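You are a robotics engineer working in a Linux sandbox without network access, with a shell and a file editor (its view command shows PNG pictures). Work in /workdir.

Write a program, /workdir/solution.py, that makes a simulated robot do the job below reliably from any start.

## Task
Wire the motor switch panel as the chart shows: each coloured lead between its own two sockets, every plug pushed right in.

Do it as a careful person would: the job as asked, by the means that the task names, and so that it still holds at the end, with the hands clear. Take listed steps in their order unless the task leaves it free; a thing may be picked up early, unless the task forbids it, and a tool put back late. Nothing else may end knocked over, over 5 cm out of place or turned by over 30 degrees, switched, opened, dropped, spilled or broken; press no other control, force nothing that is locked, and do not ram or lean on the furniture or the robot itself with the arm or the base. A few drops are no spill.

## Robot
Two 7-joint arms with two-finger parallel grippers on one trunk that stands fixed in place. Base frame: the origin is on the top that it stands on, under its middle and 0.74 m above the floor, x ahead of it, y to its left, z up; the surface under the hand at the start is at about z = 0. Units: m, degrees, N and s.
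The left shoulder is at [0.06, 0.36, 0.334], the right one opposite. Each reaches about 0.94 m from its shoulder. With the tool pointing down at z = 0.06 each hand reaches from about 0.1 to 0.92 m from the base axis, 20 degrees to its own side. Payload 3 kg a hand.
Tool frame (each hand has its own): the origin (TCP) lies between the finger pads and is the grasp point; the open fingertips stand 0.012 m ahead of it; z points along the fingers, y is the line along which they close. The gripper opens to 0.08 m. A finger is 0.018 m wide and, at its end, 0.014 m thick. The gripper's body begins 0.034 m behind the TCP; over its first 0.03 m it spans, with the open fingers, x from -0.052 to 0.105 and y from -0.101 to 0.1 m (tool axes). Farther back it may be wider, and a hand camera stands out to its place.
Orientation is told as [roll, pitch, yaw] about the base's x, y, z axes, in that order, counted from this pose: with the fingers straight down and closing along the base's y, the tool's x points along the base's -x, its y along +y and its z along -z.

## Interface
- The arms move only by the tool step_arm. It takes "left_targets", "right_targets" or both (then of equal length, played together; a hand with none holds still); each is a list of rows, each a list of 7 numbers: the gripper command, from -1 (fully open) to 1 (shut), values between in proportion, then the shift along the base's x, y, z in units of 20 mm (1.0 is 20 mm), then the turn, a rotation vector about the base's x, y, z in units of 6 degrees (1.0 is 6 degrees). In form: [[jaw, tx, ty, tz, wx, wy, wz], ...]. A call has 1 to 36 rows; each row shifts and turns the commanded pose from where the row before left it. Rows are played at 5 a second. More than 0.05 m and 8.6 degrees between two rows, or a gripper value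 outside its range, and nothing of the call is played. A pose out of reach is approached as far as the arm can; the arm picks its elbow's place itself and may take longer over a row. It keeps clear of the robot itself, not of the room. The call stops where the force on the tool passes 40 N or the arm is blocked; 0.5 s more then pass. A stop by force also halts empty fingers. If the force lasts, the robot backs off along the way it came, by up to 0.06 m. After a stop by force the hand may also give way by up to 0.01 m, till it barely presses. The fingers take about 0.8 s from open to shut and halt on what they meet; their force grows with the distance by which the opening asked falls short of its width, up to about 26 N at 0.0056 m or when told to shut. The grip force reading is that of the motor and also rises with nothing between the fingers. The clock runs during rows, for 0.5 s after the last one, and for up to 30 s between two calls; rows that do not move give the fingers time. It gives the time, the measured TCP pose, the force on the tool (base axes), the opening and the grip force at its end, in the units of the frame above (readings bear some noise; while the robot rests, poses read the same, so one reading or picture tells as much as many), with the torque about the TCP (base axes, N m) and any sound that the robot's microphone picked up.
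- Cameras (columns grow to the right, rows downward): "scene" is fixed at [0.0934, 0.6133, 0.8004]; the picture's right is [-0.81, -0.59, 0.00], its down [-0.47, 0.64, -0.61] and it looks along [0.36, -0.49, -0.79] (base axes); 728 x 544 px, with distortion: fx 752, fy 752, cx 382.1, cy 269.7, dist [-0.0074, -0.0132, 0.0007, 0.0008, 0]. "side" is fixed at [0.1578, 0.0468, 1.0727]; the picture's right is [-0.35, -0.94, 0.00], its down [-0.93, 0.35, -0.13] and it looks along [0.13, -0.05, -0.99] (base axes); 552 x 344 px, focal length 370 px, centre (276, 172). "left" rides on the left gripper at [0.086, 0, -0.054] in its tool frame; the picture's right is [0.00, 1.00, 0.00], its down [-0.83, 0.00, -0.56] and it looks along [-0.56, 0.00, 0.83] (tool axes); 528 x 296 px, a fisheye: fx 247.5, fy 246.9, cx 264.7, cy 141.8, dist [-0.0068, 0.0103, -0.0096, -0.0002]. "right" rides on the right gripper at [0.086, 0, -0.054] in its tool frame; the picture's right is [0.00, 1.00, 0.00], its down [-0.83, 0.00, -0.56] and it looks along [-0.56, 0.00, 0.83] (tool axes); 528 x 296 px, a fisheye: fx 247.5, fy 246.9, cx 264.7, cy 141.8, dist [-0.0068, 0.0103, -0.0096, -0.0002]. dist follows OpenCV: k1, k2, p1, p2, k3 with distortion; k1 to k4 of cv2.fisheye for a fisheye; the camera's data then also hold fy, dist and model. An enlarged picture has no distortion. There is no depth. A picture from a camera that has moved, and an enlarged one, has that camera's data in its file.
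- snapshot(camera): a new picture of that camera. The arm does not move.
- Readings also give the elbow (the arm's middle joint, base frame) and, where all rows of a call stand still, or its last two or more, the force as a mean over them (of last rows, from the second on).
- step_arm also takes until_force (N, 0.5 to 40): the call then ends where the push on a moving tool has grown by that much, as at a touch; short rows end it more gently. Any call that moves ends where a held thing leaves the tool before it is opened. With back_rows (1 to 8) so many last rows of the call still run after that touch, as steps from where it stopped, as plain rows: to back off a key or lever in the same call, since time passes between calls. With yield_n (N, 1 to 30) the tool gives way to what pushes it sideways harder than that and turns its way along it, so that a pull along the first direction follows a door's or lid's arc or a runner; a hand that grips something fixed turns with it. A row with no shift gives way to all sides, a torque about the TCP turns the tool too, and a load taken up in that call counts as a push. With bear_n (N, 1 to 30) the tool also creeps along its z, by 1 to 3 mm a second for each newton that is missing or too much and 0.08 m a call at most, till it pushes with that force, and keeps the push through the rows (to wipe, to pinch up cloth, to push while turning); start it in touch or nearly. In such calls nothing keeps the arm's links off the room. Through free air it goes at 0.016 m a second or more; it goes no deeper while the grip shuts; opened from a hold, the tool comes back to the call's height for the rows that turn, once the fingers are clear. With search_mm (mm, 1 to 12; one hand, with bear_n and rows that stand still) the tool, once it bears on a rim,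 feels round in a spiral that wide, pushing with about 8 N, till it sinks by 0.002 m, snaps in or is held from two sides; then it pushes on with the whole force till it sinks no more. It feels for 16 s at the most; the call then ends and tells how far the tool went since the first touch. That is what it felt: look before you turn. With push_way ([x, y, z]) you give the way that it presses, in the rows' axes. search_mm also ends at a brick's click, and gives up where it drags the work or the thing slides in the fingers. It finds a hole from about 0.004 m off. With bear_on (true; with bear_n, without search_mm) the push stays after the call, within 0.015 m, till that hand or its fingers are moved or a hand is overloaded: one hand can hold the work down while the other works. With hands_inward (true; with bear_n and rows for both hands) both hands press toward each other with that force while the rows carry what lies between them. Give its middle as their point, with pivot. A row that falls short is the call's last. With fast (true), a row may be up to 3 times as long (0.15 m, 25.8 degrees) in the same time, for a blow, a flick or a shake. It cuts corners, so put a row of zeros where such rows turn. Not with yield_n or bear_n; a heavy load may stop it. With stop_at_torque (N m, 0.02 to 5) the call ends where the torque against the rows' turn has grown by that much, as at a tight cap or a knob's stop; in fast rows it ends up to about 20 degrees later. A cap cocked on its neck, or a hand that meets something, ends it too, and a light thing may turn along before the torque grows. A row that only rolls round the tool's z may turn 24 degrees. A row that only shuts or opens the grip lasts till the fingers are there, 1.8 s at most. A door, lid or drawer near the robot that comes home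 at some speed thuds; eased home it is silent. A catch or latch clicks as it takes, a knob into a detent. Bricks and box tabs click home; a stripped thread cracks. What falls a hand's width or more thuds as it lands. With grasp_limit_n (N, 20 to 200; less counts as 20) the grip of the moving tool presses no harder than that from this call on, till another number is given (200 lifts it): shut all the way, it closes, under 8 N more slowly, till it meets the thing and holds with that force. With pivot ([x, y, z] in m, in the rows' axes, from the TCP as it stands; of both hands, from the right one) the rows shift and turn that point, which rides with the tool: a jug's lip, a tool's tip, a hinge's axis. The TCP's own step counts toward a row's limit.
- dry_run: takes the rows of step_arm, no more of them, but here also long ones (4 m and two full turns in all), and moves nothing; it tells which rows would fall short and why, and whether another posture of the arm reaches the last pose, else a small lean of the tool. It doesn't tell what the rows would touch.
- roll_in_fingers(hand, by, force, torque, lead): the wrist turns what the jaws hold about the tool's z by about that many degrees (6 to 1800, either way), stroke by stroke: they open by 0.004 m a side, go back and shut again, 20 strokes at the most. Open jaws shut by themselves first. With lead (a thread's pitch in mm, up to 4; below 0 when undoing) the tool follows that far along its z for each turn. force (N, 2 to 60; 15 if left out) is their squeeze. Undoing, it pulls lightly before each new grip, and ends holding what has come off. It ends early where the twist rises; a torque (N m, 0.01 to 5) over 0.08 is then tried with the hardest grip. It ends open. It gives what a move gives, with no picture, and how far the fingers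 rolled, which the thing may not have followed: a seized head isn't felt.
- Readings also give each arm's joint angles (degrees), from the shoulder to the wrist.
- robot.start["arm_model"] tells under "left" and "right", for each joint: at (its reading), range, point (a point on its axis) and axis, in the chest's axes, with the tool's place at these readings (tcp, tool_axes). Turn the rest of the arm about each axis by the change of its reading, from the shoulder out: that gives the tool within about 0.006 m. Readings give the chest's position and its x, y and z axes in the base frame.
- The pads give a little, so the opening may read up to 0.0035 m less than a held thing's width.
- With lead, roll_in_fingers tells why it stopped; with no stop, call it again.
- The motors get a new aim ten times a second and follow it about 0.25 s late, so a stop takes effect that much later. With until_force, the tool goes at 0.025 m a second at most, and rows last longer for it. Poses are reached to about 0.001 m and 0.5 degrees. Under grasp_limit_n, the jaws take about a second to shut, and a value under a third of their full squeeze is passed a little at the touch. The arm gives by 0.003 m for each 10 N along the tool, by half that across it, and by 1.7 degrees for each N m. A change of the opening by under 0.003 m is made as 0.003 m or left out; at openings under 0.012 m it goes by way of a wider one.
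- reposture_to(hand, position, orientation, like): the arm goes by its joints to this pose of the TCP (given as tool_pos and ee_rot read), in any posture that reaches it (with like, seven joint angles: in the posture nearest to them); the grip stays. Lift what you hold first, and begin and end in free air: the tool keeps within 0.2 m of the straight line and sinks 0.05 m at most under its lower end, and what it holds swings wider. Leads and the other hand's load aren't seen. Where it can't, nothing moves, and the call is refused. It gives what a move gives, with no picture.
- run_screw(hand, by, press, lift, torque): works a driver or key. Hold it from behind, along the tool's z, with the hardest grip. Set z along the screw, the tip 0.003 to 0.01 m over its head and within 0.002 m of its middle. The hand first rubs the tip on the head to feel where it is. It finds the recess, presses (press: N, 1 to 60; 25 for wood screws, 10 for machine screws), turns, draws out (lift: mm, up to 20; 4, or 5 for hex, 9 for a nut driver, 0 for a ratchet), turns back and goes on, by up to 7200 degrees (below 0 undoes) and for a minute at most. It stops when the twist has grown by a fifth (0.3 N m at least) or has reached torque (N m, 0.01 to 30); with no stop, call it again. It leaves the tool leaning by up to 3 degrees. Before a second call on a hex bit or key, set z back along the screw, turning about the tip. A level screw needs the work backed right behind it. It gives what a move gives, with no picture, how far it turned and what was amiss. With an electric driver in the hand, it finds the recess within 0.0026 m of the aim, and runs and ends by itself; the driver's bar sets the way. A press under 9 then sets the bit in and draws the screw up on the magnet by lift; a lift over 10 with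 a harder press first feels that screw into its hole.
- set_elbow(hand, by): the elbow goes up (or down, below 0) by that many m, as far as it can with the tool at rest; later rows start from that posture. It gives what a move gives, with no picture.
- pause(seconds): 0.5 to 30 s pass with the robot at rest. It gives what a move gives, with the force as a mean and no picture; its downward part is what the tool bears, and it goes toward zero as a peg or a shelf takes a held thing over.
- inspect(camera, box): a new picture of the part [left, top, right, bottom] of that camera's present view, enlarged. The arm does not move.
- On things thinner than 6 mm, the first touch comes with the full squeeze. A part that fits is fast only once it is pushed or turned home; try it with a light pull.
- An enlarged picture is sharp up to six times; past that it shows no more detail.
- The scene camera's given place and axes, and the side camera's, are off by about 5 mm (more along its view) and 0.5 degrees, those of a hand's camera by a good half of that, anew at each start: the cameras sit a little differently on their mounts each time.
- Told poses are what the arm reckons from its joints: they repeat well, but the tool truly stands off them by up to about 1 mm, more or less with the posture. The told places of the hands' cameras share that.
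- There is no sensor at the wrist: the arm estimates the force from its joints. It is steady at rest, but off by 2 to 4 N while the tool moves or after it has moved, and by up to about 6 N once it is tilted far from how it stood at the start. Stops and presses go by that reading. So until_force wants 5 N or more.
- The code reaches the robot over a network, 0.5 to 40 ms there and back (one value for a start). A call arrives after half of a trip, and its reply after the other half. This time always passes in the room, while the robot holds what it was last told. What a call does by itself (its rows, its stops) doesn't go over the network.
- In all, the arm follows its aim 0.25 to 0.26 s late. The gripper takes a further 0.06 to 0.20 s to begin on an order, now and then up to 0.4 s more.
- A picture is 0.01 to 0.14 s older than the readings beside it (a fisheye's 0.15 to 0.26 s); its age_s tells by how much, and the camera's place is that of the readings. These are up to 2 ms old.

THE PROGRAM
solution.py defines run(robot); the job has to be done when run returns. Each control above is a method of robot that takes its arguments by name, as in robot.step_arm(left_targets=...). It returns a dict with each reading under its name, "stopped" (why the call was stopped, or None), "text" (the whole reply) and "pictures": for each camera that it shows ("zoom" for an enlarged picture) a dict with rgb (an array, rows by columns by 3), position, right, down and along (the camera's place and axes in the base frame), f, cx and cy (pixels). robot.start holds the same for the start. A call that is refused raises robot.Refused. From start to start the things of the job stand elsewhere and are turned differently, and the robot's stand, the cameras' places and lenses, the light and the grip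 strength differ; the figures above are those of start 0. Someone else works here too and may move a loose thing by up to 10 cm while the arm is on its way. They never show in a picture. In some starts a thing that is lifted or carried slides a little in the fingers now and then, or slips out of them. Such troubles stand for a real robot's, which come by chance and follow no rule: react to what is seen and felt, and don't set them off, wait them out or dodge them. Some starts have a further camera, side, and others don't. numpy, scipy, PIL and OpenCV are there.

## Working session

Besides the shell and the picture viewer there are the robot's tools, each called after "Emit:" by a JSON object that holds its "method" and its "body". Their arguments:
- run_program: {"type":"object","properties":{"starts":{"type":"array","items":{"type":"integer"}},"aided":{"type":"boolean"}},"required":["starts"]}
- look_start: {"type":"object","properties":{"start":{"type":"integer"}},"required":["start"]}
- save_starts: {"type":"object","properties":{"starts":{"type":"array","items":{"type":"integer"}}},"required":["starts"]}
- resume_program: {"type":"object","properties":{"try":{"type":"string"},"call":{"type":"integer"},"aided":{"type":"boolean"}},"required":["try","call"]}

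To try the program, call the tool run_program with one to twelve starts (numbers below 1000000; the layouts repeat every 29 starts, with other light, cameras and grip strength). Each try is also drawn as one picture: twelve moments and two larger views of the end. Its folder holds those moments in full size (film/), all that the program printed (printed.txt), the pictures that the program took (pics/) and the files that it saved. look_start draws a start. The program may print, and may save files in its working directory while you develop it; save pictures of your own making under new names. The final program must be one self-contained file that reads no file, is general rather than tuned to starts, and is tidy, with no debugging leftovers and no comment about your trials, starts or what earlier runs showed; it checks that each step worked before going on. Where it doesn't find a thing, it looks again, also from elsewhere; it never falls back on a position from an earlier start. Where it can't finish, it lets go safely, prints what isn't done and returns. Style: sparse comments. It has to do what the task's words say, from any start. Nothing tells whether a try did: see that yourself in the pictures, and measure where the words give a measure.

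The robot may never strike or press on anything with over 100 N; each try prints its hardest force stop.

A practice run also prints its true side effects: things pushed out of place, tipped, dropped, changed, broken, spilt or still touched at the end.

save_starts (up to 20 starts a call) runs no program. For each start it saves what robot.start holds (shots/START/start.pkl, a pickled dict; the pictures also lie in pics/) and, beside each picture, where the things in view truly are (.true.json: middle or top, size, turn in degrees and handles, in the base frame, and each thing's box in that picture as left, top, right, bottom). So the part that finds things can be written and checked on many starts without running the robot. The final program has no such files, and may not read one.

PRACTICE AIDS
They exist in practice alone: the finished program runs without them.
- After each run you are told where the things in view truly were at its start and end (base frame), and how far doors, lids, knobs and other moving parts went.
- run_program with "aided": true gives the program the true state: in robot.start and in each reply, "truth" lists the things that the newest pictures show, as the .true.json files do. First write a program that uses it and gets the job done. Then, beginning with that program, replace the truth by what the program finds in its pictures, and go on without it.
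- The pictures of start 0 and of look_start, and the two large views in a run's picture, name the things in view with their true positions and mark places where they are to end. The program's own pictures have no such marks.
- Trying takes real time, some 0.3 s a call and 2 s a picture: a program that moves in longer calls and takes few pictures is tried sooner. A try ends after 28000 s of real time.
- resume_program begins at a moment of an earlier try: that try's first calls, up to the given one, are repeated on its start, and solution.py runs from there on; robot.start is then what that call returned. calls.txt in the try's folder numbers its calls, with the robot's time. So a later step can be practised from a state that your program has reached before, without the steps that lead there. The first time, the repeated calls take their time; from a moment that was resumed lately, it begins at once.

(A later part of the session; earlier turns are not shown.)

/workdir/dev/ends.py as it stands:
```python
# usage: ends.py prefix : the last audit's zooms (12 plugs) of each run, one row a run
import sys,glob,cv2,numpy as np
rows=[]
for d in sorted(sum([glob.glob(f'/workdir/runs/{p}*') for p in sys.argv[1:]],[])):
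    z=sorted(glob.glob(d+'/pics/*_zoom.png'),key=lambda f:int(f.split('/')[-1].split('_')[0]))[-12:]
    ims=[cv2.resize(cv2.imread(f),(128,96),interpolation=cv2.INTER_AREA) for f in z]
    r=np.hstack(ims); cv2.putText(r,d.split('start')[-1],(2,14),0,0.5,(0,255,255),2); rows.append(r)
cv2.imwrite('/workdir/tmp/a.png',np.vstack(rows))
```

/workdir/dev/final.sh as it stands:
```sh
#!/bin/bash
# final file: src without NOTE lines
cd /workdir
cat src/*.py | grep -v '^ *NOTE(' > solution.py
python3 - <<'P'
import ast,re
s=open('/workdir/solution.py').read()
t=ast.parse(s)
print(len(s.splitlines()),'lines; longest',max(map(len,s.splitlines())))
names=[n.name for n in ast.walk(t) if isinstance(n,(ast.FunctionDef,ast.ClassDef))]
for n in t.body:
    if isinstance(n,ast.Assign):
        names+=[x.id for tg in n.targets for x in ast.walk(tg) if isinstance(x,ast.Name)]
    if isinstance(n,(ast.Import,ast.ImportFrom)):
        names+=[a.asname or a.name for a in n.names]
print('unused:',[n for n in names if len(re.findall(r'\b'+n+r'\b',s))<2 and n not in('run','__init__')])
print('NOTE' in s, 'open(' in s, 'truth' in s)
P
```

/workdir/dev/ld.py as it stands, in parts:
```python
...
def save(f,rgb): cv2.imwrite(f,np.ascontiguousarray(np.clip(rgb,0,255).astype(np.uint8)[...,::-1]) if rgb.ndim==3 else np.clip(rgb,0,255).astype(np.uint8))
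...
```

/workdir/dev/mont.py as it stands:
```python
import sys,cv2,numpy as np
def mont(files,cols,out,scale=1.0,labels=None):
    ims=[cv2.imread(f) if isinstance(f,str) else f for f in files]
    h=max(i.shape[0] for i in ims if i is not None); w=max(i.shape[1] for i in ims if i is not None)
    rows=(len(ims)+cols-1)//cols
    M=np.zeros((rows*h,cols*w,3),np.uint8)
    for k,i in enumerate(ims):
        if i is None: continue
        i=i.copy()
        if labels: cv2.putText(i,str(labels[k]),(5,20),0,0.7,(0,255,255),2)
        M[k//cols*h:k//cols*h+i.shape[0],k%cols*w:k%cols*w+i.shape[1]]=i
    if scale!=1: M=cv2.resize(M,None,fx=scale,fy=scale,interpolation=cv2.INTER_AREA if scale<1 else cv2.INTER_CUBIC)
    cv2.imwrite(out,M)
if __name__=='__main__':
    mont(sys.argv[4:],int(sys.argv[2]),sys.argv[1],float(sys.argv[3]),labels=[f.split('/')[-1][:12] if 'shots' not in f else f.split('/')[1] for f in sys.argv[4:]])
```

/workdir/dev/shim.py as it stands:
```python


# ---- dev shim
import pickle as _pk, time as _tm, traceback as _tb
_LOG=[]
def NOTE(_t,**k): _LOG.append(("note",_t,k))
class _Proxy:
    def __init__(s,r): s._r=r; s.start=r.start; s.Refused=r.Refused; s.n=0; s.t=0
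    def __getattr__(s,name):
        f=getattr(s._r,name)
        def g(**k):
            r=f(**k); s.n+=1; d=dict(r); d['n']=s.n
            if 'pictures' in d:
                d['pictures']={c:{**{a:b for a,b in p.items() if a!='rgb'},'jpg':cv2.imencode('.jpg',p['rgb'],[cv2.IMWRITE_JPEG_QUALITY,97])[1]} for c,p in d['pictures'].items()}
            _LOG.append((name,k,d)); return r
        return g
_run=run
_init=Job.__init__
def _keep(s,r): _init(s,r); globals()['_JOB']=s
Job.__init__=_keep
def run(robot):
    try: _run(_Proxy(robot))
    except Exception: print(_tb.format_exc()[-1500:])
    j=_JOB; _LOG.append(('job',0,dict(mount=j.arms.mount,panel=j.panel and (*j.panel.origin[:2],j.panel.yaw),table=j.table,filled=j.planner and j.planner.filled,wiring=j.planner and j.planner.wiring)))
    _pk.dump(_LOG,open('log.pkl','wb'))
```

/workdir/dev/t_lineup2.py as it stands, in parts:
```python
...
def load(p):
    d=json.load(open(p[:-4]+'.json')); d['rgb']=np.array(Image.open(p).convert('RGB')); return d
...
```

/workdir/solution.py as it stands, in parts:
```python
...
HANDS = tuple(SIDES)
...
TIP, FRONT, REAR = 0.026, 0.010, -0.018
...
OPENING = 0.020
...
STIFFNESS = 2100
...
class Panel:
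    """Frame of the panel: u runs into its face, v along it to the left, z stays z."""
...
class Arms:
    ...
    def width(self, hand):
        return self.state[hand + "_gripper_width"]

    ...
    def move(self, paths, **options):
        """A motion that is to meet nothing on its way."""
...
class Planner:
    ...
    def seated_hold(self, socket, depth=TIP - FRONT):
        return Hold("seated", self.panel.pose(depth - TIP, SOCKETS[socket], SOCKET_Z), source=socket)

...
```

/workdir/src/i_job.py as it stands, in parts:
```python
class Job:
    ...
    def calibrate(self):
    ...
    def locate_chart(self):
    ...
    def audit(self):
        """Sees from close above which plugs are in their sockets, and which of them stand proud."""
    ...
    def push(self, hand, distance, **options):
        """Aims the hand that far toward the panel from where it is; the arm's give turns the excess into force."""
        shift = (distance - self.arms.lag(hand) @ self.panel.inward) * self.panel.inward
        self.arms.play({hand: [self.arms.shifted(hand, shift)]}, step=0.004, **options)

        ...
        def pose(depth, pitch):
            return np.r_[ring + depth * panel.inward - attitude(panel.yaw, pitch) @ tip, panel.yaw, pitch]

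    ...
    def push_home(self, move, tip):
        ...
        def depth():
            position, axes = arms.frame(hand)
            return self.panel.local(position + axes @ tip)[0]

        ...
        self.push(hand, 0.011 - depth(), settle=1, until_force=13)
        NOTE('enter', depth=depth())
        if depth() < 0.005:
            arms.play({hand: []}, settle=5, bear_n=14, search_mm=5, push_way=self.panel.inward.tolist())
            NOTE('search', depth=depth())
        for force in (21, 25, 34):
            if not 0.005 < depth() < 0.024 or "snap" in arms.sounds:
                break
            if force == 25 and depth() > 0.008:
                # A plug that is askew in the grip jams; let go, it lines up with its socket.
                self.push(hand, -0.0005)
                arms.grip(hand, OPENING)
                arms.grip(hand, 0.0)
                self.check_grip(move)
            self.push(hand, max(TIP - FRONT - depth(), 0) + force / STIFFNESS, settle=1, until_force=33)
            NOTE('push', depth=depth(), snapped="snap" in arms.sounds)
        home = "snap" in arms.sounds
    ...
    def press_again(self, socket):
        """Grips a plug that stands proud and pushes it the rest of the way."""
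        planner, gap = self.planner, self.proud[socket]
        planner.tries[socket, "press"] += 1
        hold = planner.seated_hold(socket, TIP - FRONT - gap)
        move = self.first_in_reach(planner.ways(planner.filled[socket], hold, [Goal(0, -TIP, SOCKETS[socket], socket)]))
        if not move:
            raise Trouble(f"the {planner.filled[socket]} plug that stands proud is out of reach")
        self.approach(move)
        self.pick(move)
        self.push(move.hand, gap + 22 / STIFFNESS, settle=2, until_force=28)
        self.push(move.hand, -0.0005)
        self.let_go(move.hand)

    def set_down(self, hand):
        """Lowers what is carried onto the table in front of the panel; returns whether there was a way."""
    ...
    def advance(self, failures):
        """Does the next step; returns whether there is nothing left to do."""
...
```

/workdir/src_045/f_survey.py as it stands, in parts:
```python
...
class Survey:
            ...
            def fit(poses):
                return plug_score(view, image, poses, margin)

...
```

```bash
cd /workdir && python3 - <<'EOF'
from PIL import Image, ImageDraw
names=['288_right','294_zoom','315_left','318_zoom','332_left','530_zoom','552_zoom','571_left']
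W,H=360,203
im=Image.new('RGB',(W*4,H*2))
for i,n in enumerate(names):
    p=Image.open(f'runs/050_start171/pics/{n}.png').convert('RGB').resize((W,H)); ImageDraw.Draw(p).text((5,5),n,fill='yellow'); im.paste(p,(i%4*W,i//4*H))
im.save('tmp/a.png')
EOF
grep -A14 "^def find_seated_plug" solution.py | head -8; grep -A8 "^def shortfalls" solution.py
```

```text
def find_seated_plug(view, image, panel, v):
    """Pose of a plug of the image's colour in the socket at v, and its score."""
    return search(lambda poses: plug_score(view, image, poses, 0.0013), panel.pose(-0.005 - FRONT, v, SOCKET_Z),
                  [0.008, 0.003, 0, 0, 0], [17, 7, 1, 1, 1], rounds=2)


def fit_seated_plug(view, rough):
    """The same pose, exactly, from an enlarged picture."""
def shortfalls(depths):
    """By how much plugs stand proud of the line of their deepest neighbours, where they do."""
    vs, values = SOCKETS[list(depths)], np.array(list(depths.values()))
    if len(depths) < 4:
        gaps = TIP - FRONT - 0.002 - values
    else:
        tilted = [values - slope * vs for slope in np.linspace(-0.012, 0.012, 49)]
        gaps = min((line.max() - line for line in tilted), key=sum)
    return {socket: gap for socket, gap in zip(depths, gaps) if gap > 0.0011}
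```

View /workdir/tmp/a.png

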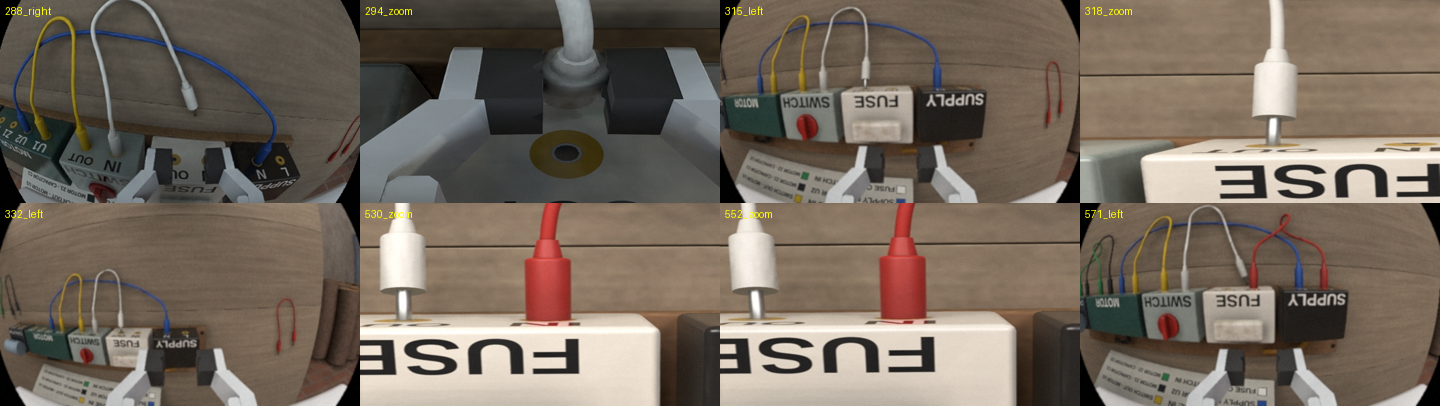

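```bash
cd /workdir
cat dev/t_depth.py | head -8; ls runs/*/log.pkl | sed 's/runs.//; s/_start.*//' | uniq -c | tail -12 | tr '\n' ' '; sed -n 1,40p dev/shim.py | grep -n "NOTE\|pickle" 
```

```text
# usage: t_depth.py prefixes : true depth of every plug at the end, and the audit's reading
exec(open('/workdir/dev/ld.py').read())
import os
allv=[]
for d in sorted(sum([glob.glob(f'/workdir/runs/{p}*') for p in sys.argv[1:]],[])):
    if not os.path.exists(d+'/log.pkl'): continue
    G=Log(d.split('/')[-1]); last={}; seat={}
    face=0.38 if G.panel.origin[0]<0.405 else 0.43
      5 021       5 022      10 023      10 026      12 027       6 028       1 029       1 030       1 031       1 032      10 033       6 039 4:import pickle as _pk, time as _tm, traceback as _tb
6:def NOTE(_t,**k): _LOG.append(("note",_t,k))
```

```bash
cd /workdir && cat > dev/t_regrip.py <<'EOF'
import pickle,glob,os
tot=0
for d in sorted(glob.glob('/workdir/runs/0[23][0-9]_*/log.pkl')):
    if int(d.split('/')[3][:3])<26: continue
    L=pickle.load(open(d,'rb')); L=L if isinstance(L,list) else L['log']
    seq=[]; fit=None
    def flush():
        if sum(s[0]=='push' for s in seq)>1 or (seq and not any(s[2] for s in seq)):
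            print(d.split('/')[3][:12],fit['colour'],'q%.2f tilt%.2f'%(fit['quality'],fit['plug'][4]),' '.join('%s%.1f%s'%(a[0],b*1e3,'*'*bool(c)) for a,b,c in seq))
    for e in L:
        if e[0]!='note': continue
        if e[1]=='fit': flush(); seq=[]; fit=e[2]; tot+=1
        if e[1] in('enter','search','push'): seq.append((e[1],e[2]['depth'],e[2].get('snapped')))
    flush()
print(tot)
EOF
python3 - <<'EOF'
import re
exec(open('/workdir/dev/ld.py').read())
exec(open('/workdir/dev/t_regrip.py').read())
EOF
```

```text
026_start17 white q0.51 tilt-0.11 e8.0 p17.7 p21.9*
026_start17 green q0.72 tilt-0.06 e8.6 p11.5 p16.7*
026_start25 yellow q0.63 tilt-0.14 e12.1 p23.1 p28.1*
027_start21 white q0.54 tilt0.14 e3.3 s6.9 p31.4
027_start21 white q0.50 tilt-0.27 e0.3 s1.7
027_start21 white q0.57 tilt-0.11 e1.8 s2.8
027_start21 green q0.73 tilt-0.05 e5.9 p11.7 p17.4*
027_start22 green q0.77 tilt-0.03 e9.1 p12.4 p15.1 p16.9*
027_start30 green q0.66 tilt0.03 e8.9 p13.7 p14.3*
027_start37 white q0.57 tilt-0.07 e-1.0 s7.3 p17.8 p21.7*
027_start37 black q0.76 tilt0.01 e7.4 p12.9 p17.0*
027_start37 green q0.75 tilt-0.04 e6.4 p11.7 p15.2*
027_start45 blue q0.84 tilt0.04 e8.9 p15.0 p21.0*
027_start60 black q0.82 tilt0.02 e1.2 s11.0 p13.0 p16.1 p18.0*
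028_start21 green q0.73 tilt-0.04 e7.1 p14.4 p18.0*
028_start33 white q0.55 tilt-0.05 e7.9 p8.3 p9.7 p10.1
028_start33 black q0.56 tilt-0.11 e-2.0 s7.1 p8.7 p9.0 p9.8
028_start33 black q0.59 tilt0.09 e0.7 s1.8
033_start53 green q0.67 tilt0.00 e8.6 p15.8 p21.0*
033_start54 white q0.63 tilt-0.12 e11.4 p23.1 p28.9*
033_start66 black q0.43 tilt-0.03 e13.3 p16.5
033_start66 black q0.84 tilt-0.00 e7.0 p13.7 p18.5*
039_start116 blue q0.97 tilt-0.02 e8.1 p14.0 p16.0 p20.6*
039_start116 green q0.90 tilt-0.01 e9.9 p17.6 p22.6*
572
```

```bash
cd /workdir && python3 - <<'EOF'
p='src/i_job.py'; s=open(p).read()
def rep(a,b):
    global s
    assert a in s,a
    s=s.replace(a,b)
rep("if force == 25 and depth() > 0.008:","if force == 25 and depth() > 0.0105:")
rep('''        """Grips a plug that stands proud and pushes it the rest of the way."""
        planner, gap = self.planner, self.proud[socket]
        planner.tries[socket, "press"] += 1
        hold = planner.seated_hold(socket, TIP - FRONT - gap)
''','''        """Pushes a plug that stands proud the rest of the way. One that is barely in droops, and is taken out."""
        planner, gap = self.planner, self.proud[socket]
        planner.tries[socket, "press"] += 1
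        hold, droops = planner.seated_hold(socket, TIP - FRONT - gap), gap > 0.006
        hold.pose[2] -= 0.008 * droops
''')
rep('''        self.push(move.hand, gap + 22 / STIFFNESS, settle=2, until_force=28)
        self.push(move.hand, -0.0005)
''','''        if droops:
            del planner.filled[socket], self.proud[socket]
            self.push(move.hand, -0.02)
            self.set_down(move.hand)
        else:
            self.push(move.hand, gap + 22 / STIFFNESS, settle=2, until_force=28)
            self.push(move.hand, -0.0005)
''')
open(p,'w').write(s)
EOF
cat > dev/h_droop.py <<'EOF'

def run(robot):
    job=Job(robot); job.arms.opening=dict.fromkeys(HANDS,OPENING); job.panel=Panel(0.43,0.109,0)
    job.calibrate(); job.locate_chart()
    job.audit(); print(job.planner.filled, job.proud)
    try:
        job.press_again(3); print('taken out', job.planner.filled)
        job.advance(0); job.audit(); print(job.planner.filled, job.proud)
    except Trouble as t: print('TROUBLE', t, job.arms.width(job.move.hand))
EOF
bash dev/final.sh && cp solution.py tmp/final_052.py && cat tmp/final_052.py dev/h_droop.py > solution.py
awk '{print $1,$4}' runs/050_start171/calls.txt | awk '$2=="inspect"{c++; if(c==4){print $1; exit}} $2!="inspect"{c=0}'
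```

```text
1422 lines; longest 120
unused: []
False False False
280
```

Emit:
{"method": "resume_program", "body": {"try": "runs/050_start171", "call": 274}}

```text
start 171: the program ran to its end; ended at 554 s after 71 calls; force stops 0; side effects: none; picture: runs/051_start171/film.png
truly, at the start (base frame, m): yellow link lead middle [0.24, 0.339, 0.003]; yellow plug middle [0.31, 0.388, 0.006], turned -70.0 degrees; yellow plug middle [0.326, 0.345, 0.006], turned -72.0 degrees; green link lead middle [0.217, 0.286, 0.005]; green plug middle [0.295, 0.262, 0.006], turned -120.0 degrees; green plug middle [0.29, 0.246, 0.006], turned -105.0 degrees; blue link lead middle [0.261, 0.133, 0.003]; blue plug middle [0.375, 0.249, 0.006], turned -93.0 degrees; blue plug middle [0.365, 0.034, 0.006], turned -93.0 degrees; red link lead middle [0.223, -0.033, 0.003]; red plug middle [0.296, 0.012, 0.006], turned -74.0 degrees; red plug middle [0.309, -0.032, 0.006], turned -74.0 degrees; black link lead middle [0.313, -0.247, 0.003]; black plug middle [0.383, -0.197, 0.006], turned -70.0 degrees; black plug middle [0.399, -0.241, 0.006], turned -70.0 degrees; white link lead middle [0.346, 0.532, 0.003]
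truly, at the end (base frame, m): yellow link lead middle [0.341, 0.096, 0.032]; yellow plug middle [0.42, 0.128, 0.05], turned -90.0 degrees; yellow plug middle [0.42, 0.064, 0.05], turned -90.0 degrees; green link lead middle [0.306, -0.353, 0.004]; green plug middle [0.398, -0.334, 0.007], turned -93.0 degrees; green plug middle [0.375, -0.402, 0.006], turned -102.0 degrees; blue link lead middle [0.337, 0.172, 0.026]; blue plug middle [0.42, 0.332, 0.05], turned -90.0 degrees; blue plug middle [0.42, 0.026, 0.05], turned -90.0 degrees; red link lead middle [0.418, 0.648, 0.004]; red plug middle [0.487, 0.69, 0.006], turned -82.0 degrees; red plug middle [0.51, 0.637, 0.007], turned -82.0 degrees; black link lead middle [0.313, -0.247, 0.003]; black plug middle [0.383, -0.197, 0.006], turned -70.0 degrees; black plug middle [0.399, -0.241, 0.006], turned -70.0 degrees; white link lead middle [0.339, 0.199, 0.038]
Going on without calibration of these hand cameras: left, right
{1: 'blue', 3: 'white', 4: 'white', 5: 'yellow', 7: 'blue', 6: 'yellow'} {3: np.float64(0.01088933333333339)}
taken out {1: 'blue', 4: 'white', 5: 'yellow', 7: 'blue', 6: 'yellow'}
{1: 'blue', 3: 'white', 4: 'white', 5: 'yellow', 7: 'blue', 6: 'yellow'} {}
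```

```bash
cd /workdir && cp tmp/final_045.py solution.py && ls runs | tail -1
```

```text
051_start171
```

```bash
cd /workdir
rm -rf src_052; cp -r src src_052; cp tmp/final_052.py solution.py; diff tmp/final_045.py solution.py | grep -c '^[<>]'
```

```text
20
```

Emit:
{"method": "run_program", "body": {"starts": [251,252,253,254,255,256,257,258,259,260]}}

```text
start 251: the program ran to its end; ended at 515 s after 340 calls; force stops 0; side effects: none; picture: runs/052_start251/film.png
truly, at the start (base frame, m): yellow link lead middle [0.242, 0.23, 0.003]; yellow plug middle [0.327, 0.243, 0.006], turned -97.0 degrees; yellow plug middle [0.321, 0.198, 0.006], turned -97.0 degrees; green link lead middle [0.23, 0.105, 0.003]; green plug middle [0.304, 0.149, 0.006], turned -74.0 degrees; green plug middle [0.316, 0.105, 0.006], turned -74.0 degrees; blue link lead middle [0.234, -0.009, 0.003]; blue plug middle [0.376, 0.035, 0.006], turned -119.0 degrees; blue plug middle [0.271, -0.152, 0.006], turned -119.0 degrees; red link lead middle [0.308, -0.166, 0.003]; red plug middle [0.38, -0.115, 0.006], turned -85.0 degrees; red plug middle [0.384, -0.161, 0.006], turned -85.0 degrees; black link lead middle [0.269, -0.367, 0.003]; black plug middle [0.343, -0.323, 0.006], turned -75.0 degrees; black plug middle [0.355, -0.367, 0.006], turned -75.0 degrees; white link lead middle [0.387, 0.422, 0.003]
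truly, at the end (base frame, m): yellow link lead middle [0.341, -0.053, 0.033]; yellow plug middle [0.42, -0.022, 0.05], turned -90.0 degrees; yellow plug middle [0.42, -0.086, 0.05], turned -90.0 degrees; green link lead middle [0.353, -0.249, 0.036]; green plug middle [0.42, -0.302, 0.05], turned -90.0 degrees; green plug middle [0.42, -0.2, 0.05], turned -90.0 degrees; blue link lead middle [0.343, 0.029, 0.026]; blue plug middle [0.42, 0.182, 0.05], turned -90.0 degrees; blue plug middle [0.42, -0.124, 0.05], turned -90.0 degrees; red link lead middle [0.382, 0.144, 0.042]; red plug middle [0.42, 0.118, 0.05], turned -91.0 degrees; red plug middle [0.42, 0.22, 0.05], turned -90.0 degrees; black link lead middle [0.342, -0.212, 0.035]; black plug middle [0.42, -0.162, 0.05], turned -90.0 degrees; black plug middle [0.42, -0.264, 0.05], turned -90.0 degrees; white link lead middle [0.34, 0.047, 0.035]
All six leads are wired and every plug is right in.

start 252: the program ran to its end; ended at 493 s after 339 calls; force stops 0; side effects: none; picture: runs/052_start252/film.png
truly, at the start (base frame, m): yellow link lead middle [0.202, 0.213, 0.003]; yellow plug middle [0.286, 0.233, 0.006], turned -92.0 degrees; yellow plug middle [0.284, 0.187, 0.006], turned -92.0 degrees; green link lead middle [0.278, 0.021, 0.003]; green plug middle [0.363, 0.014, 0.006], turned -110.0 degrees; green plug middle [0.348, -0.029, 0.006], turned -110.0 degrees; blue link lead middle [0.223, -0.045, 0.003]; blue plug middle [0.328, 0.061, 0.006], turned -91.0 degrees; blue plug middle [0.324, -0.154, 0.006], turned -91.0 degrees; red link lead middle [0.227, -0.254, 0.003]; red plug middle [0.302, -0.213, 0.006], turned -77.0 degrees; red plug middle [0.313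, -0.257, 0.006], turned -76.0 degrees; black link lead middle [0.255, -0.337, 0.003]; black plug middle [0.34, -0.328, 0.006], turned -99.0 degrees; black plug middle [0.332, -0.373, 0.006], turned -99.0 degrees; white link lead middle [0.374, 0.381, 0.003]
truly, at the end (base frame, m): yellow link lead middle [0.34, -0.054, 0.034]; yellow plug middle [0.42, -0.022, 0.05], turned -90.0 degrees; yellow plug middle [0.42, -0.086, 0.05], turned -90.0 degrees; green link lead middle [0.353, -0.249, 0.036]; green plug middle [0.42, -0.302, 0.05], turned -90.0 degrees; green plug middle [0.42, -0.2, 0.05], turned -90.0 degrees; blue link lead middle [0.342, 0.03, 0.028]; blue plug middle [0.42, 0.182, 0.05], turned -90.0 degrees; blue plug middle [0.42, -0.124, 0.05], turned -90.0 degrees; red link lead middle [0.353, 0.167, 0.038]; red plug middle [0.42, 0.118, 0.05], turned -91.0 degrees; red plug middle [0.42, 0.22, 0.05], turned -90.0 degrees; black link lead middle [0.343, -0.213, 0.034]; black plug middle [0.42, -0.162, 0.05], turned -90.0 degrees; black plug middle [0.42, -0.264, 0.05], turned -90.0 degrees; white link lead middle [0.342, 0.046, 0.031]
All six leads are wired and every plug is right in.

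start 253: the program ran to its end; ended at 474 s after 326 calls; force stops 0; side effects: none; picture: runs/052_start253/film.png
truly, at the start (base frame, m): yellow link lead middle [0.272, 0.184, 0.003]; yellow plug middle [0.344, 0.231, 0.006], turned -72.0 degrees; yellow plug middle [0.358, 0.187, 0.006], turned -72.0 degrees; green link lead middle [0.246, 0.101, 0.003]; green plug middle [0.325, 0.134, 0.006], turned -83.0 degrees; green plug middle [0.331, 0.089, 0.006], turned -83.0 degrees; blue link lead middle [0.268, -0.047, 0.003]; blue plug middle [0.381, 0.05, 0.006], turned -96.0 degrees; blue plug middle [0.358, -0.164, 0.006], turned -96.0 degrees; red link lead middle [0.283, -0.231, 0.003]; red plug middle [0.367, -0.216, 0.006], turned -96.0 degrees; red plug middle [0.363, -0.262, 0.006], turned -96.0 degrees; black link lead middle [0.286, -0.315, 0.003]; black plug middle [0.368, -0.341, 0.006], turned -123.0 degrees; black plug middle [0.343, -0.379, 0.006], turned -123.0 degrees; white link lead middle [0.329, 0.311, 0.003]
truly, at the end (base frame, m): yellow link lead middle [0.34, -0.054, 0.034]; yellow plug middle [0.42, -0.022, 0.05], turned -90.0 degrees; yellow plug middle [0.42, -0.086, 0.05], turned -90.0 degrees; green link lead middle [0.352, -0.25, 0.036]; green plug middle [0.42, -0.302, 0.05], turned -90.0 degrees; green plug middle [0.42, -0.2, 0.05], turned -89.0 degrees; blue link lead middle [0.341, 0.03, 0.028]; blue plug middle [0.42, 0.182, 0.05], turned -90.0 degrees; blue plug middle [0.42, -0.124, 0.05], turned -90.0 degrees; red link lead middle [0.353, 0.167, 0.038]; red plug middle [0.42, 0.118, 0.05], turned -90.0 degrees; red plug middle [0.42, 0.22, 0.05], turned -90.0 degrees; black link lead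 middle [0.342, -0.212, 0.036]; black plug middle [0.42, -0.162, 0.05], turned -90.0 degrees; black plug middle [0.42, -0.264, 0.05], turned -89.0 degrees; white link lead middle [0.34, 0.047, 0.037]
All six leads are wired and every plug is right in.

start 254: the program ran to its end; ended at 476 s after 323 calls; force stops 0; side effects: none; picture: runs/052_start254/film.png
truly, at the start (base frame, m): yellow link lead middle [0.25, 0.217, 0.003]; yellow plug middle [0.333, 0.237, 0.006], turned -92.0 degrees; yellow plug middle [0.332, 0.191, 0.006], turned -92.0 degrees; green link lead middle [0.266, 0.119, 0.003]; green plug middle [0.347, 0.147, 0.006], turned -86.0 degrees; green plug middle [0.35, 0.102, 0.006], turned -86.0 degrees; blue link lead middle [0.243, -0.021, 0.003]; blue plug middle [0.365, 0.064, 0.006], turned -101.0 degrees; blue plug middle [0.322, -0.147, 0.006], turned -101.0 degrees; red link lead middle [0.306, -0.224, 0.003]; red plug middle [0.388, -0.202, 0.006], turned -91.0 degrees; red plug middle [0.388, -0.248, 0.006], turned -91.0 degrees; black link lead middle [0.228, -0.316, 0.003]; black plug middle [0.305, -0.278, 0.006], turned -79.0 degrees; black plug middle [0.313, -0.324, 0.006], turned -79.0 degrees; white link lead middle [0.251, 0.3, 0.003]
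truly, at the end (base frame, m): yellow link lead middle [0.34, -0.054, 0.034]; yellow plug middle [0.42, -0.022, 0.05], turned -90.0 degrees; yellow plug middle [0.42, -0.086, 0.05], turned -90.0 degrees; green link lead middle [0.353, -0.249, 0.036]; green plug middle [0.42, -0.302, 0.05], turned -90.0 degrees; green plug middle [0.42, -0.2, 0.05], turned -89.0 degrees; blue link lead middle [0.342, 0.03, 0.028]; blue plug middle [0.42, 0.182, 0.05], turned -90.0 degrees; blue plug middle [0.42, -0.124, 0.05], turned -90.0 degrees; red link lead middle [0.353, 0.167, 0.037]; red plug middle [0.42, 0.118, 0.05], turned -90.0 degrees; red plug middle [0.42, 0.22, 0.05], turned -90.0 degrees; black link lead middle [0.342, -0.212, 0.035]; black plug middle [0.42, -0.162, 0.05], turned -90.0 degrees; black plug middle [0.42, -0.264, 0.05], turned -90.0 degrees; white link lead middle [0.34, 0.047, 0.035]
All six leads are wired and every plug is right in.

start 255: the program ran to its end; ended at 459 s after 321 calls; force stops 0; side effects: none; picture: runs/052_start255/film.png
truly, at the start (base frame, m): yellow link lead middle [0.242, 0.206, 0.003]; yellow plug middle [0.324, 0.233, 0.006], turned -87.0 degrees; yellow plug middle [0.326, 0.187, 0.006], turned -87.0 degrees; green link lead middle [0.253, 0.098, 0.003]; green plug middle [0.328, 0.138, 0.006], turned -77.0 degrees; green plug middle [0.338, 0.093, 0.006], turned -77.0 degrees; blue link lead middle [0.238, -0.037, 0.003]; blue plug middle [0.364, 0.042, 0.006], turned -104.0 degrees; blue plug middle [0.311, -0.166, 0.006], turned -104.0 degrees; red link lead middle [0.277, -0.247, 0.003]; red plug middle [0.353, -0.207, 0.006], turned -78.0 degrees; red plug middle [0.362,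 -0.252, 0.006], turned -78.0 degrees; black link lead middle [0.263, -0.348, 0.003]; black plug middle [0.348, -0.34, 0.006], turned -100.0 degrees; black plug middle [0.34, -0.385, 0.006], turned -100.0 degrees; white link lead middle [0.279, 0.362, 0.003]
truly, at the end (base frame, m): yellow link lead middle [0.34, -0.054, 0.034]; yellow plug middle [0.42, -0.022, 0.05], turned -90.0 degrees; yellow plug middle [0.42, -0.086, 0.05], turned -90.0 degrees; green link lead middle [0.352, -0.25, 0.036]; green plug middle [0.42, -0.302, 0.05], turned -91.0 degrees; green plug middle [0.42, -0.2, 0.05], turned -89.0 degrees; blue link lead middle [0.341, 0.03, 0.028]; blue plug middle [0.42, 0.182, 0.05], turned -90.0 degrees; blue plug middle [0.42, -0.124, 0.05], turned -90.0 degrees; red link lead middle [0.353, 0.167, 0.037]; red plug middle [0.42, 0.118, 0.05], turned -91.0 degrees; red plug middle [0.42, 0.22, 0.05], turned -90.0 degrees; black link lead middle [0.342, -0.212, 0.036]; black plug middle [0.42, -0.162, 0.05], turned -90.0 degrees; black plug middle [0.42, -0.264, 0.05], turned -90.0 degrees; white link lead middle [0.34, 0.048, 0.035]
All six leads are wired and every plug is right in.

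start 256: the program ran to its end; ended at 553 s after 345 calls; force stops 0; side effects: none; picture: runs/052_start256/film.png
truly, at the start (base frame, m): yellow link lead middle [0.215, 0.132, 0.003]; yellow plug middle [0.3, 0.121, 0.006], turned -113.0 degrees; yellow plug middle [0.282, 0.079, 0.006], turned -113.0 degrees; green link lead middle [0.303, 0.061, 0.003]; green plug middle [0.382, 0.102, 0.006], turned -99.0 degrees; green plug middle [0.375, 0.057, 0.006], turned -99.0 degrees; blue link lead middle [0.239, -0.139, 0.003]; blue plug middle [0.351, -0.041, 0.006], turned -95.0 degrees; blue plug middle [0.332, -0.255, 0.006], turned -95.0 degrees; red link lead middle [0.292, -0.303, 0.003]; red plug middle [0.378, -0.299, 0.006], turned -103.0 degrees; red plug middle [0.368, -0.344, 0.006], turned -103.0 degrees; black link lead middle [0.228, -0.433, 0.003]; black plug middle [0.312, -0.418, 0.006], turned -96.0 degrees; black plug middle [0.308, -0.464, 0.006], turned -96.0 degrees; white link lead middle [0.342, 0.222, 0.003]
truly, at the end (base frame, m): yellow link lead middle [0.341, -0.156, 0.032]; yellow plug middle [0.42, -0.122, 0.05], turned -90.0 degrees; yellow plug middle [0.42, -0.186, 0.05], turned -90.0 degrees; green link lead middle [0.352, -0.345, 0.04]; green plug middle [0.42, -0.402, 0.05], turned -91.0 degrees; green plug middle [0.42, -0.3, 0.05], turned -89.0 degrees; blue link lead middle [0.342, -0.07, 0.028]; blue plug middle [0.42, 0.082, 0.05], turned -90.0 degrees; blue plug middle [0.42, -0.224, 0.05], turned -90.0 degrees; red link lead middle [0.353, 0.067, 0.037]; red plug middle [0.42, 0.018, 0.05], turned -91.0 degrees; red plug middle [0.42, 0.12, 0.05], turned -90.0 degrees; black link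 lead middle [0.343, -0.311, 0.033]; black plug middle [0.42, -0.262, 0.05], turned -90.0 degrees; black plug middle [0.42, -0.364, 0.05], turned -90.0 degrees; white link lead middle [0.34, -0.051, 0.034]
All six leads are wired and every plug is right in.

start 257: the program ran to its end; ended at 549 s after 355 calls; force stops 0; side effects: none; picture: runs/052_start257/film.png
truly, at the start (base frame, m): yellow link lead middle [0.173, 0.109, 0.003]; yellow plug middle [0.258, 0.12, 0.006], turned -98.0 degrees; yellow plug middle [0.251, 0.075, 0.006], turned -98.0 degrees; green link lead middle [0.294, 0.051, 0.003]; green plug middle [0.378, 0.076, 0.006], turned -97.0 degrees; green plug middle [0.373, 0.03, 0.006], turned -97.0 degrees; blue link lead middle [0.233, -0.175, 0.003]; blue plug middle [0.317, -0.053, 0.006], turned -82.0 degrees; blue plug middle [0.35, -0.265, 0.006], turned -81.0 degrees; red link lead middle [0.196, -0.173, 0.006]; red plug middle [0.283, -0.181, 0.006], turned -110.0 degrees; red plug middle [0.262, -0.225, 0.006], turned -110.0 degrees; black link lead middle [0.257, -0.374, 0.003]; black plug middle [0.341, -0.392, 0.006], turned -118.0 degrees; black plug middle [0.32, -0.433, 0.006], turned -118.0 degrees; white link lead middle [0.365, 0.257, 0.003]
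truly, at the end (base frame, m): yellow link lead middle [0.34, -0.154, 0.034]; yellow plug middle [0.42, -0.122, 0.05], turned -90.0 degrees; yellow plug middle [0.42, -0.186, 0.05], turned -90.0 degrees; green link lead middle [0.352, -0.347, 0.035]; green plug middle [0.42, -0.402, 0.05], turned -91.0 degrees; green plug middle [0.42, -0.3, 0.05], turned -89.0 degrees; blue link lead middle [0.341, -0.071, 0.029]; blue plug middle [0.42, 0.082, 0.05], turned -90.0 degrees; blue plug middle [0.42, -0.224, 0.05], turned -90.0 degrees; red link lead middle [0.353, 0.068, 0.037]; red plug middle [0.42, 0.018, 0.05], turned -90.0 degrees; red plug middle [0.42, 0.12, 0.05], turned -90.0 degrees; black link lead middle [0.342, -0.312, 0.035]; black plug middle [0.42, -0.262, 0.05], turned -90.0 degrees; black plug middle [0.42, -0.364, 0.05], turned -90.0 degrees; white link lead middle [0.341, -0.051, 0.033]
All six leads are wired and every plug is right in.

start 258: the program ran to its end; ended at 562 s after 369 calls; force stops 0; side effects: none; picture: runs/052_start258/film.png
truly, at the start (base frame, m): yellow link lead middle [0.24, 0.339, 0.003]; yellow plug middle [0.31, 0.388, 0.006], turned -70.0 degrees; yellow plug middle [0.326, 0.345, 0.006], turned -72.0 degrees; green link lead middle [0.217, 0.286, 0.005]; green plug middle [0.295, 0.262, 0.006], turned -120.0 degrees; green plug middle [0.29, 0.246, 0.006], turned -105.0 degrees; blue link lead middle [0.261, 0.133, 0.003]; blue plug middle [0.375, 0.249, 0.006], turned -93.0 degrees; blue plug middle [0.365, 0.034, 0.006], turned -93.0 degrees; red link lead middle [0.223, -0.033, 0.003]; red plug middle [0.296, 0.012, 0.006], turned -74.0 degrees; red plug middle [0.309, -0.032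, 0.006], turned -74.0 degrees; black link lead middle [0.313, -0.247, 0.003]; black plug middle [0.383, -0.197, 0.006], turned -70.0 degrees; black plug middle [0.399, -0.241, 0.006], turned -70.0 degrees; white link lead middle [0.346, 0.532, 0.003]
truly, at the end (base frame, m): yellow link lead middle [0.341, 0.095, 0.033]; yellow plug middle [0.42, 0.128, 0.05], turned -90.0 degrees; yellow plug middle [0.42, 0.064, 0.05], turned -90.0 degrees; green link lead middle [0.353, -0.098, 0.036]; green plug middle [0.42, -0.152, 0.05], turned -90.0 degrees; green plug middle [0.42, -0.05, 0.05], turned -89.0 degrees; blue link lead middle [0.337, 0.172, 0.026]; blue plug middle [0.42, 0.332, 0.05], turned -90.0 degrees; blue plug middle [0.42, 0.026, 0.05], turned -90.0 degrees; red link lead middle [0.353, 0.318, 0.035]; red plug middle [0.42, 0.268, 0.05], turned -91.0 degrees; red plug middle [0.42, 0.37, 0.05], turned -90.0 degrees; black link lead middle [0.343, -0.061, 0.034]; black plug middle [0.42, -0.012, 0.05], turned -90.0 degrees; black plug middle [0.42, -0.114, 0.05], turned -90.0 degrees; white link lead middle [0.34, 0.198, 0.035]
Trying again: the fingers met something beside the green lead
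All six leads are wired and every plug is right in.

start 259: the program ran to its end; ended at 485 s after 345 calls; force stops 0; side effects: none; picture: runs/052_start259/film.png
truly, at the start (base frame, m): yellow link lead middle [0.221, 0.317, 0.003]; yellow plug middle [0.304, 0.337, 0.006], turned -92.0 degrees; yellow plug middle [0.303, 0.291, 0.006], turned -92.0 degrees; green link lead middle [0.225, 0.214, 0.003]; green plug middle [0.304, 0.249, 0.006], turned -78.0 degrees; green plug middle [0.305, 0.22, 0.006], turned -70.0 degrees; blue link lead middle [0.201, 0.055, 0.003]; blue plug middle [0.315, 0.142, 0.006], turned -101.0 degrees; blue plug middle [0.29, -0.06, 0.006], turned -96.0 degrees; red link lead middle [0.233, -0.155, 0.003]; red plug middle [0.302, -0.105, 0.006], turned -70.0 degrees; red plug middle [0.318, -0.148, 0.006], turned -70.0 degrees; black link lead middle [0.248, -0.233, 0.003]; black plug middle [0.332, -0.214, 0.006], turned -93.0 degrees; black plug middle [0.329, -0.26, 0.006], turned -93.0 degrees; white link lead middle [0.332, 0.486, 0.003]
truly, at the end (base frame, m): yellow link lead middle [0.291, 0.045, 0.033]; yellow plug middle [0.37, 0.078, 0.05], turned -90.0 degrees; yellow plug middle [0.37, 0.014, 0.05], turned -90.0 degrees; green link lead middle [0.302, -0.149, 0.037]; green plug middle [0.37, -0.202, 0.05], turned -90.0 degrees; green plug middle [0.37, -0.1, 0.05], turned -90.0 degrees; blue link lead middle [0.292, 0.13, 0.028]; blue plug middle [0.37, 0.282, 0.05], turned -90.0 degrees; blue plug middle [0.37, -0.024, 0.05], turned -90.0 degrees; red link lead middle [0.303, 0.267, 0.035]; red plug middle [0.37, 0.218, 0.05], turned -91.0 degrees; red plug middle [0.37,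 0.32, 0.05], turned -90.0 degrees; black link lead middle [0.292, -0.112, 0.035]; black plug middle [0.37, -0.062, 0.05], turned -90.0 degrees; black plug middle [0.37, -0.164, 0.05], turned -90.0 degrees; white link lead middle [0.29, 0.147, 0.034]
All six leads are wired and every plug is right in.

start 260: the program ran to its end; ended at 482 s after 326 calls; force stops 0; side effects: none; picture: runs/052_start260/film.png
truly, at the start (base frame, m): yellow link lead middle [0.279, 0.287, 0.003]; yellow plug middle [0.367, 0.294, 0.006], turned -106.0 degrees; yellow plug middle [0.354, 0.25, 0.006], turned -106.0 degrees; green link lead middle [0.276, 0.182, 0.003]; green plug middle [0.359, 0.201, 0.006], turned -93.0 degrees; green plug middle [0.357, 0.155, 0.006], turned -93.0 degrees; blue link lead middle [0.252, 0.016, 0.003]; blue plug middle [0.351, 0.126, 0.006], turned -88.0 degrees; blue plug middle [0.357, -0.089, 0.006], turned -88.0 degrees; red link lead middle [0.224, -0.176, 0.003]; red plug middle [0.302, -0.141, 0.006], turned -82.0 degrees; red plug middle [0.308, -0.187, 0.006], turned -82.0 degrees; black link lead middle [0.295, -0.285, 0.003]; black plug middle [0.379, -0.269, 0.006], turned -94.0 degrees; black plug middle [0.376, -0.315, 0.006], turned -94.0 degrees; white link lead middle [0.211, 0.347, 0.003]
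truly, at the end (base frame, m): yellow link lead middle [0.341, -0.011, 0.034]; yellow plug middle [0.42, 0.028, 0.05], turned -91.0 degrees; yellow plug middle [0.42, -0.036, 0.05], turned -90.0 degrees; green link lead middle [0.353, -0.199, 0.036]; green plug middle [0.42, -0.252, 0.05], turned -90.0 degrees; green plug middle [0.42, -0.15, 0.05], turned -90.0 degrees; blue link lead middle [0.346, 0.082, 0.021]; blue plug middle [0.42, 0.232, 0.05], turned -90.0 degrees; blue plug middle [0.42, -0.074, 0.05], turned -90.0 degrees; red link lead middle [0.353, 0.218, 0.037]; red plug middle [0.42, 0.168, 0.05], turned -91.0 degrees; red plug middle [0.42, 0.27, 0.05], turned -90.0 degrees; black link lead middle [0.342, -0.162, 0.035]; black plug middle [0.42, -0.112, 0.05], turned -90.0 degrees; black plug middle [0.42, -0.214, 0.05], turned -90.0 degrees; white link lead middle [0.34, 0.098, 0.035]
All six leads are wired and every plug is right in.
```

```bash
cd /workdir && cmp solution.py tmp/final_052.py && echo same && python3 dev/ends.py 052 && ls runs | tail -12
```

```text
same
050_start171
051_start171
052_start251
052_start252
052_start253
052_start254
052_start255
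052_start256
052_start257
052_start258
052_start259
052_start260
```

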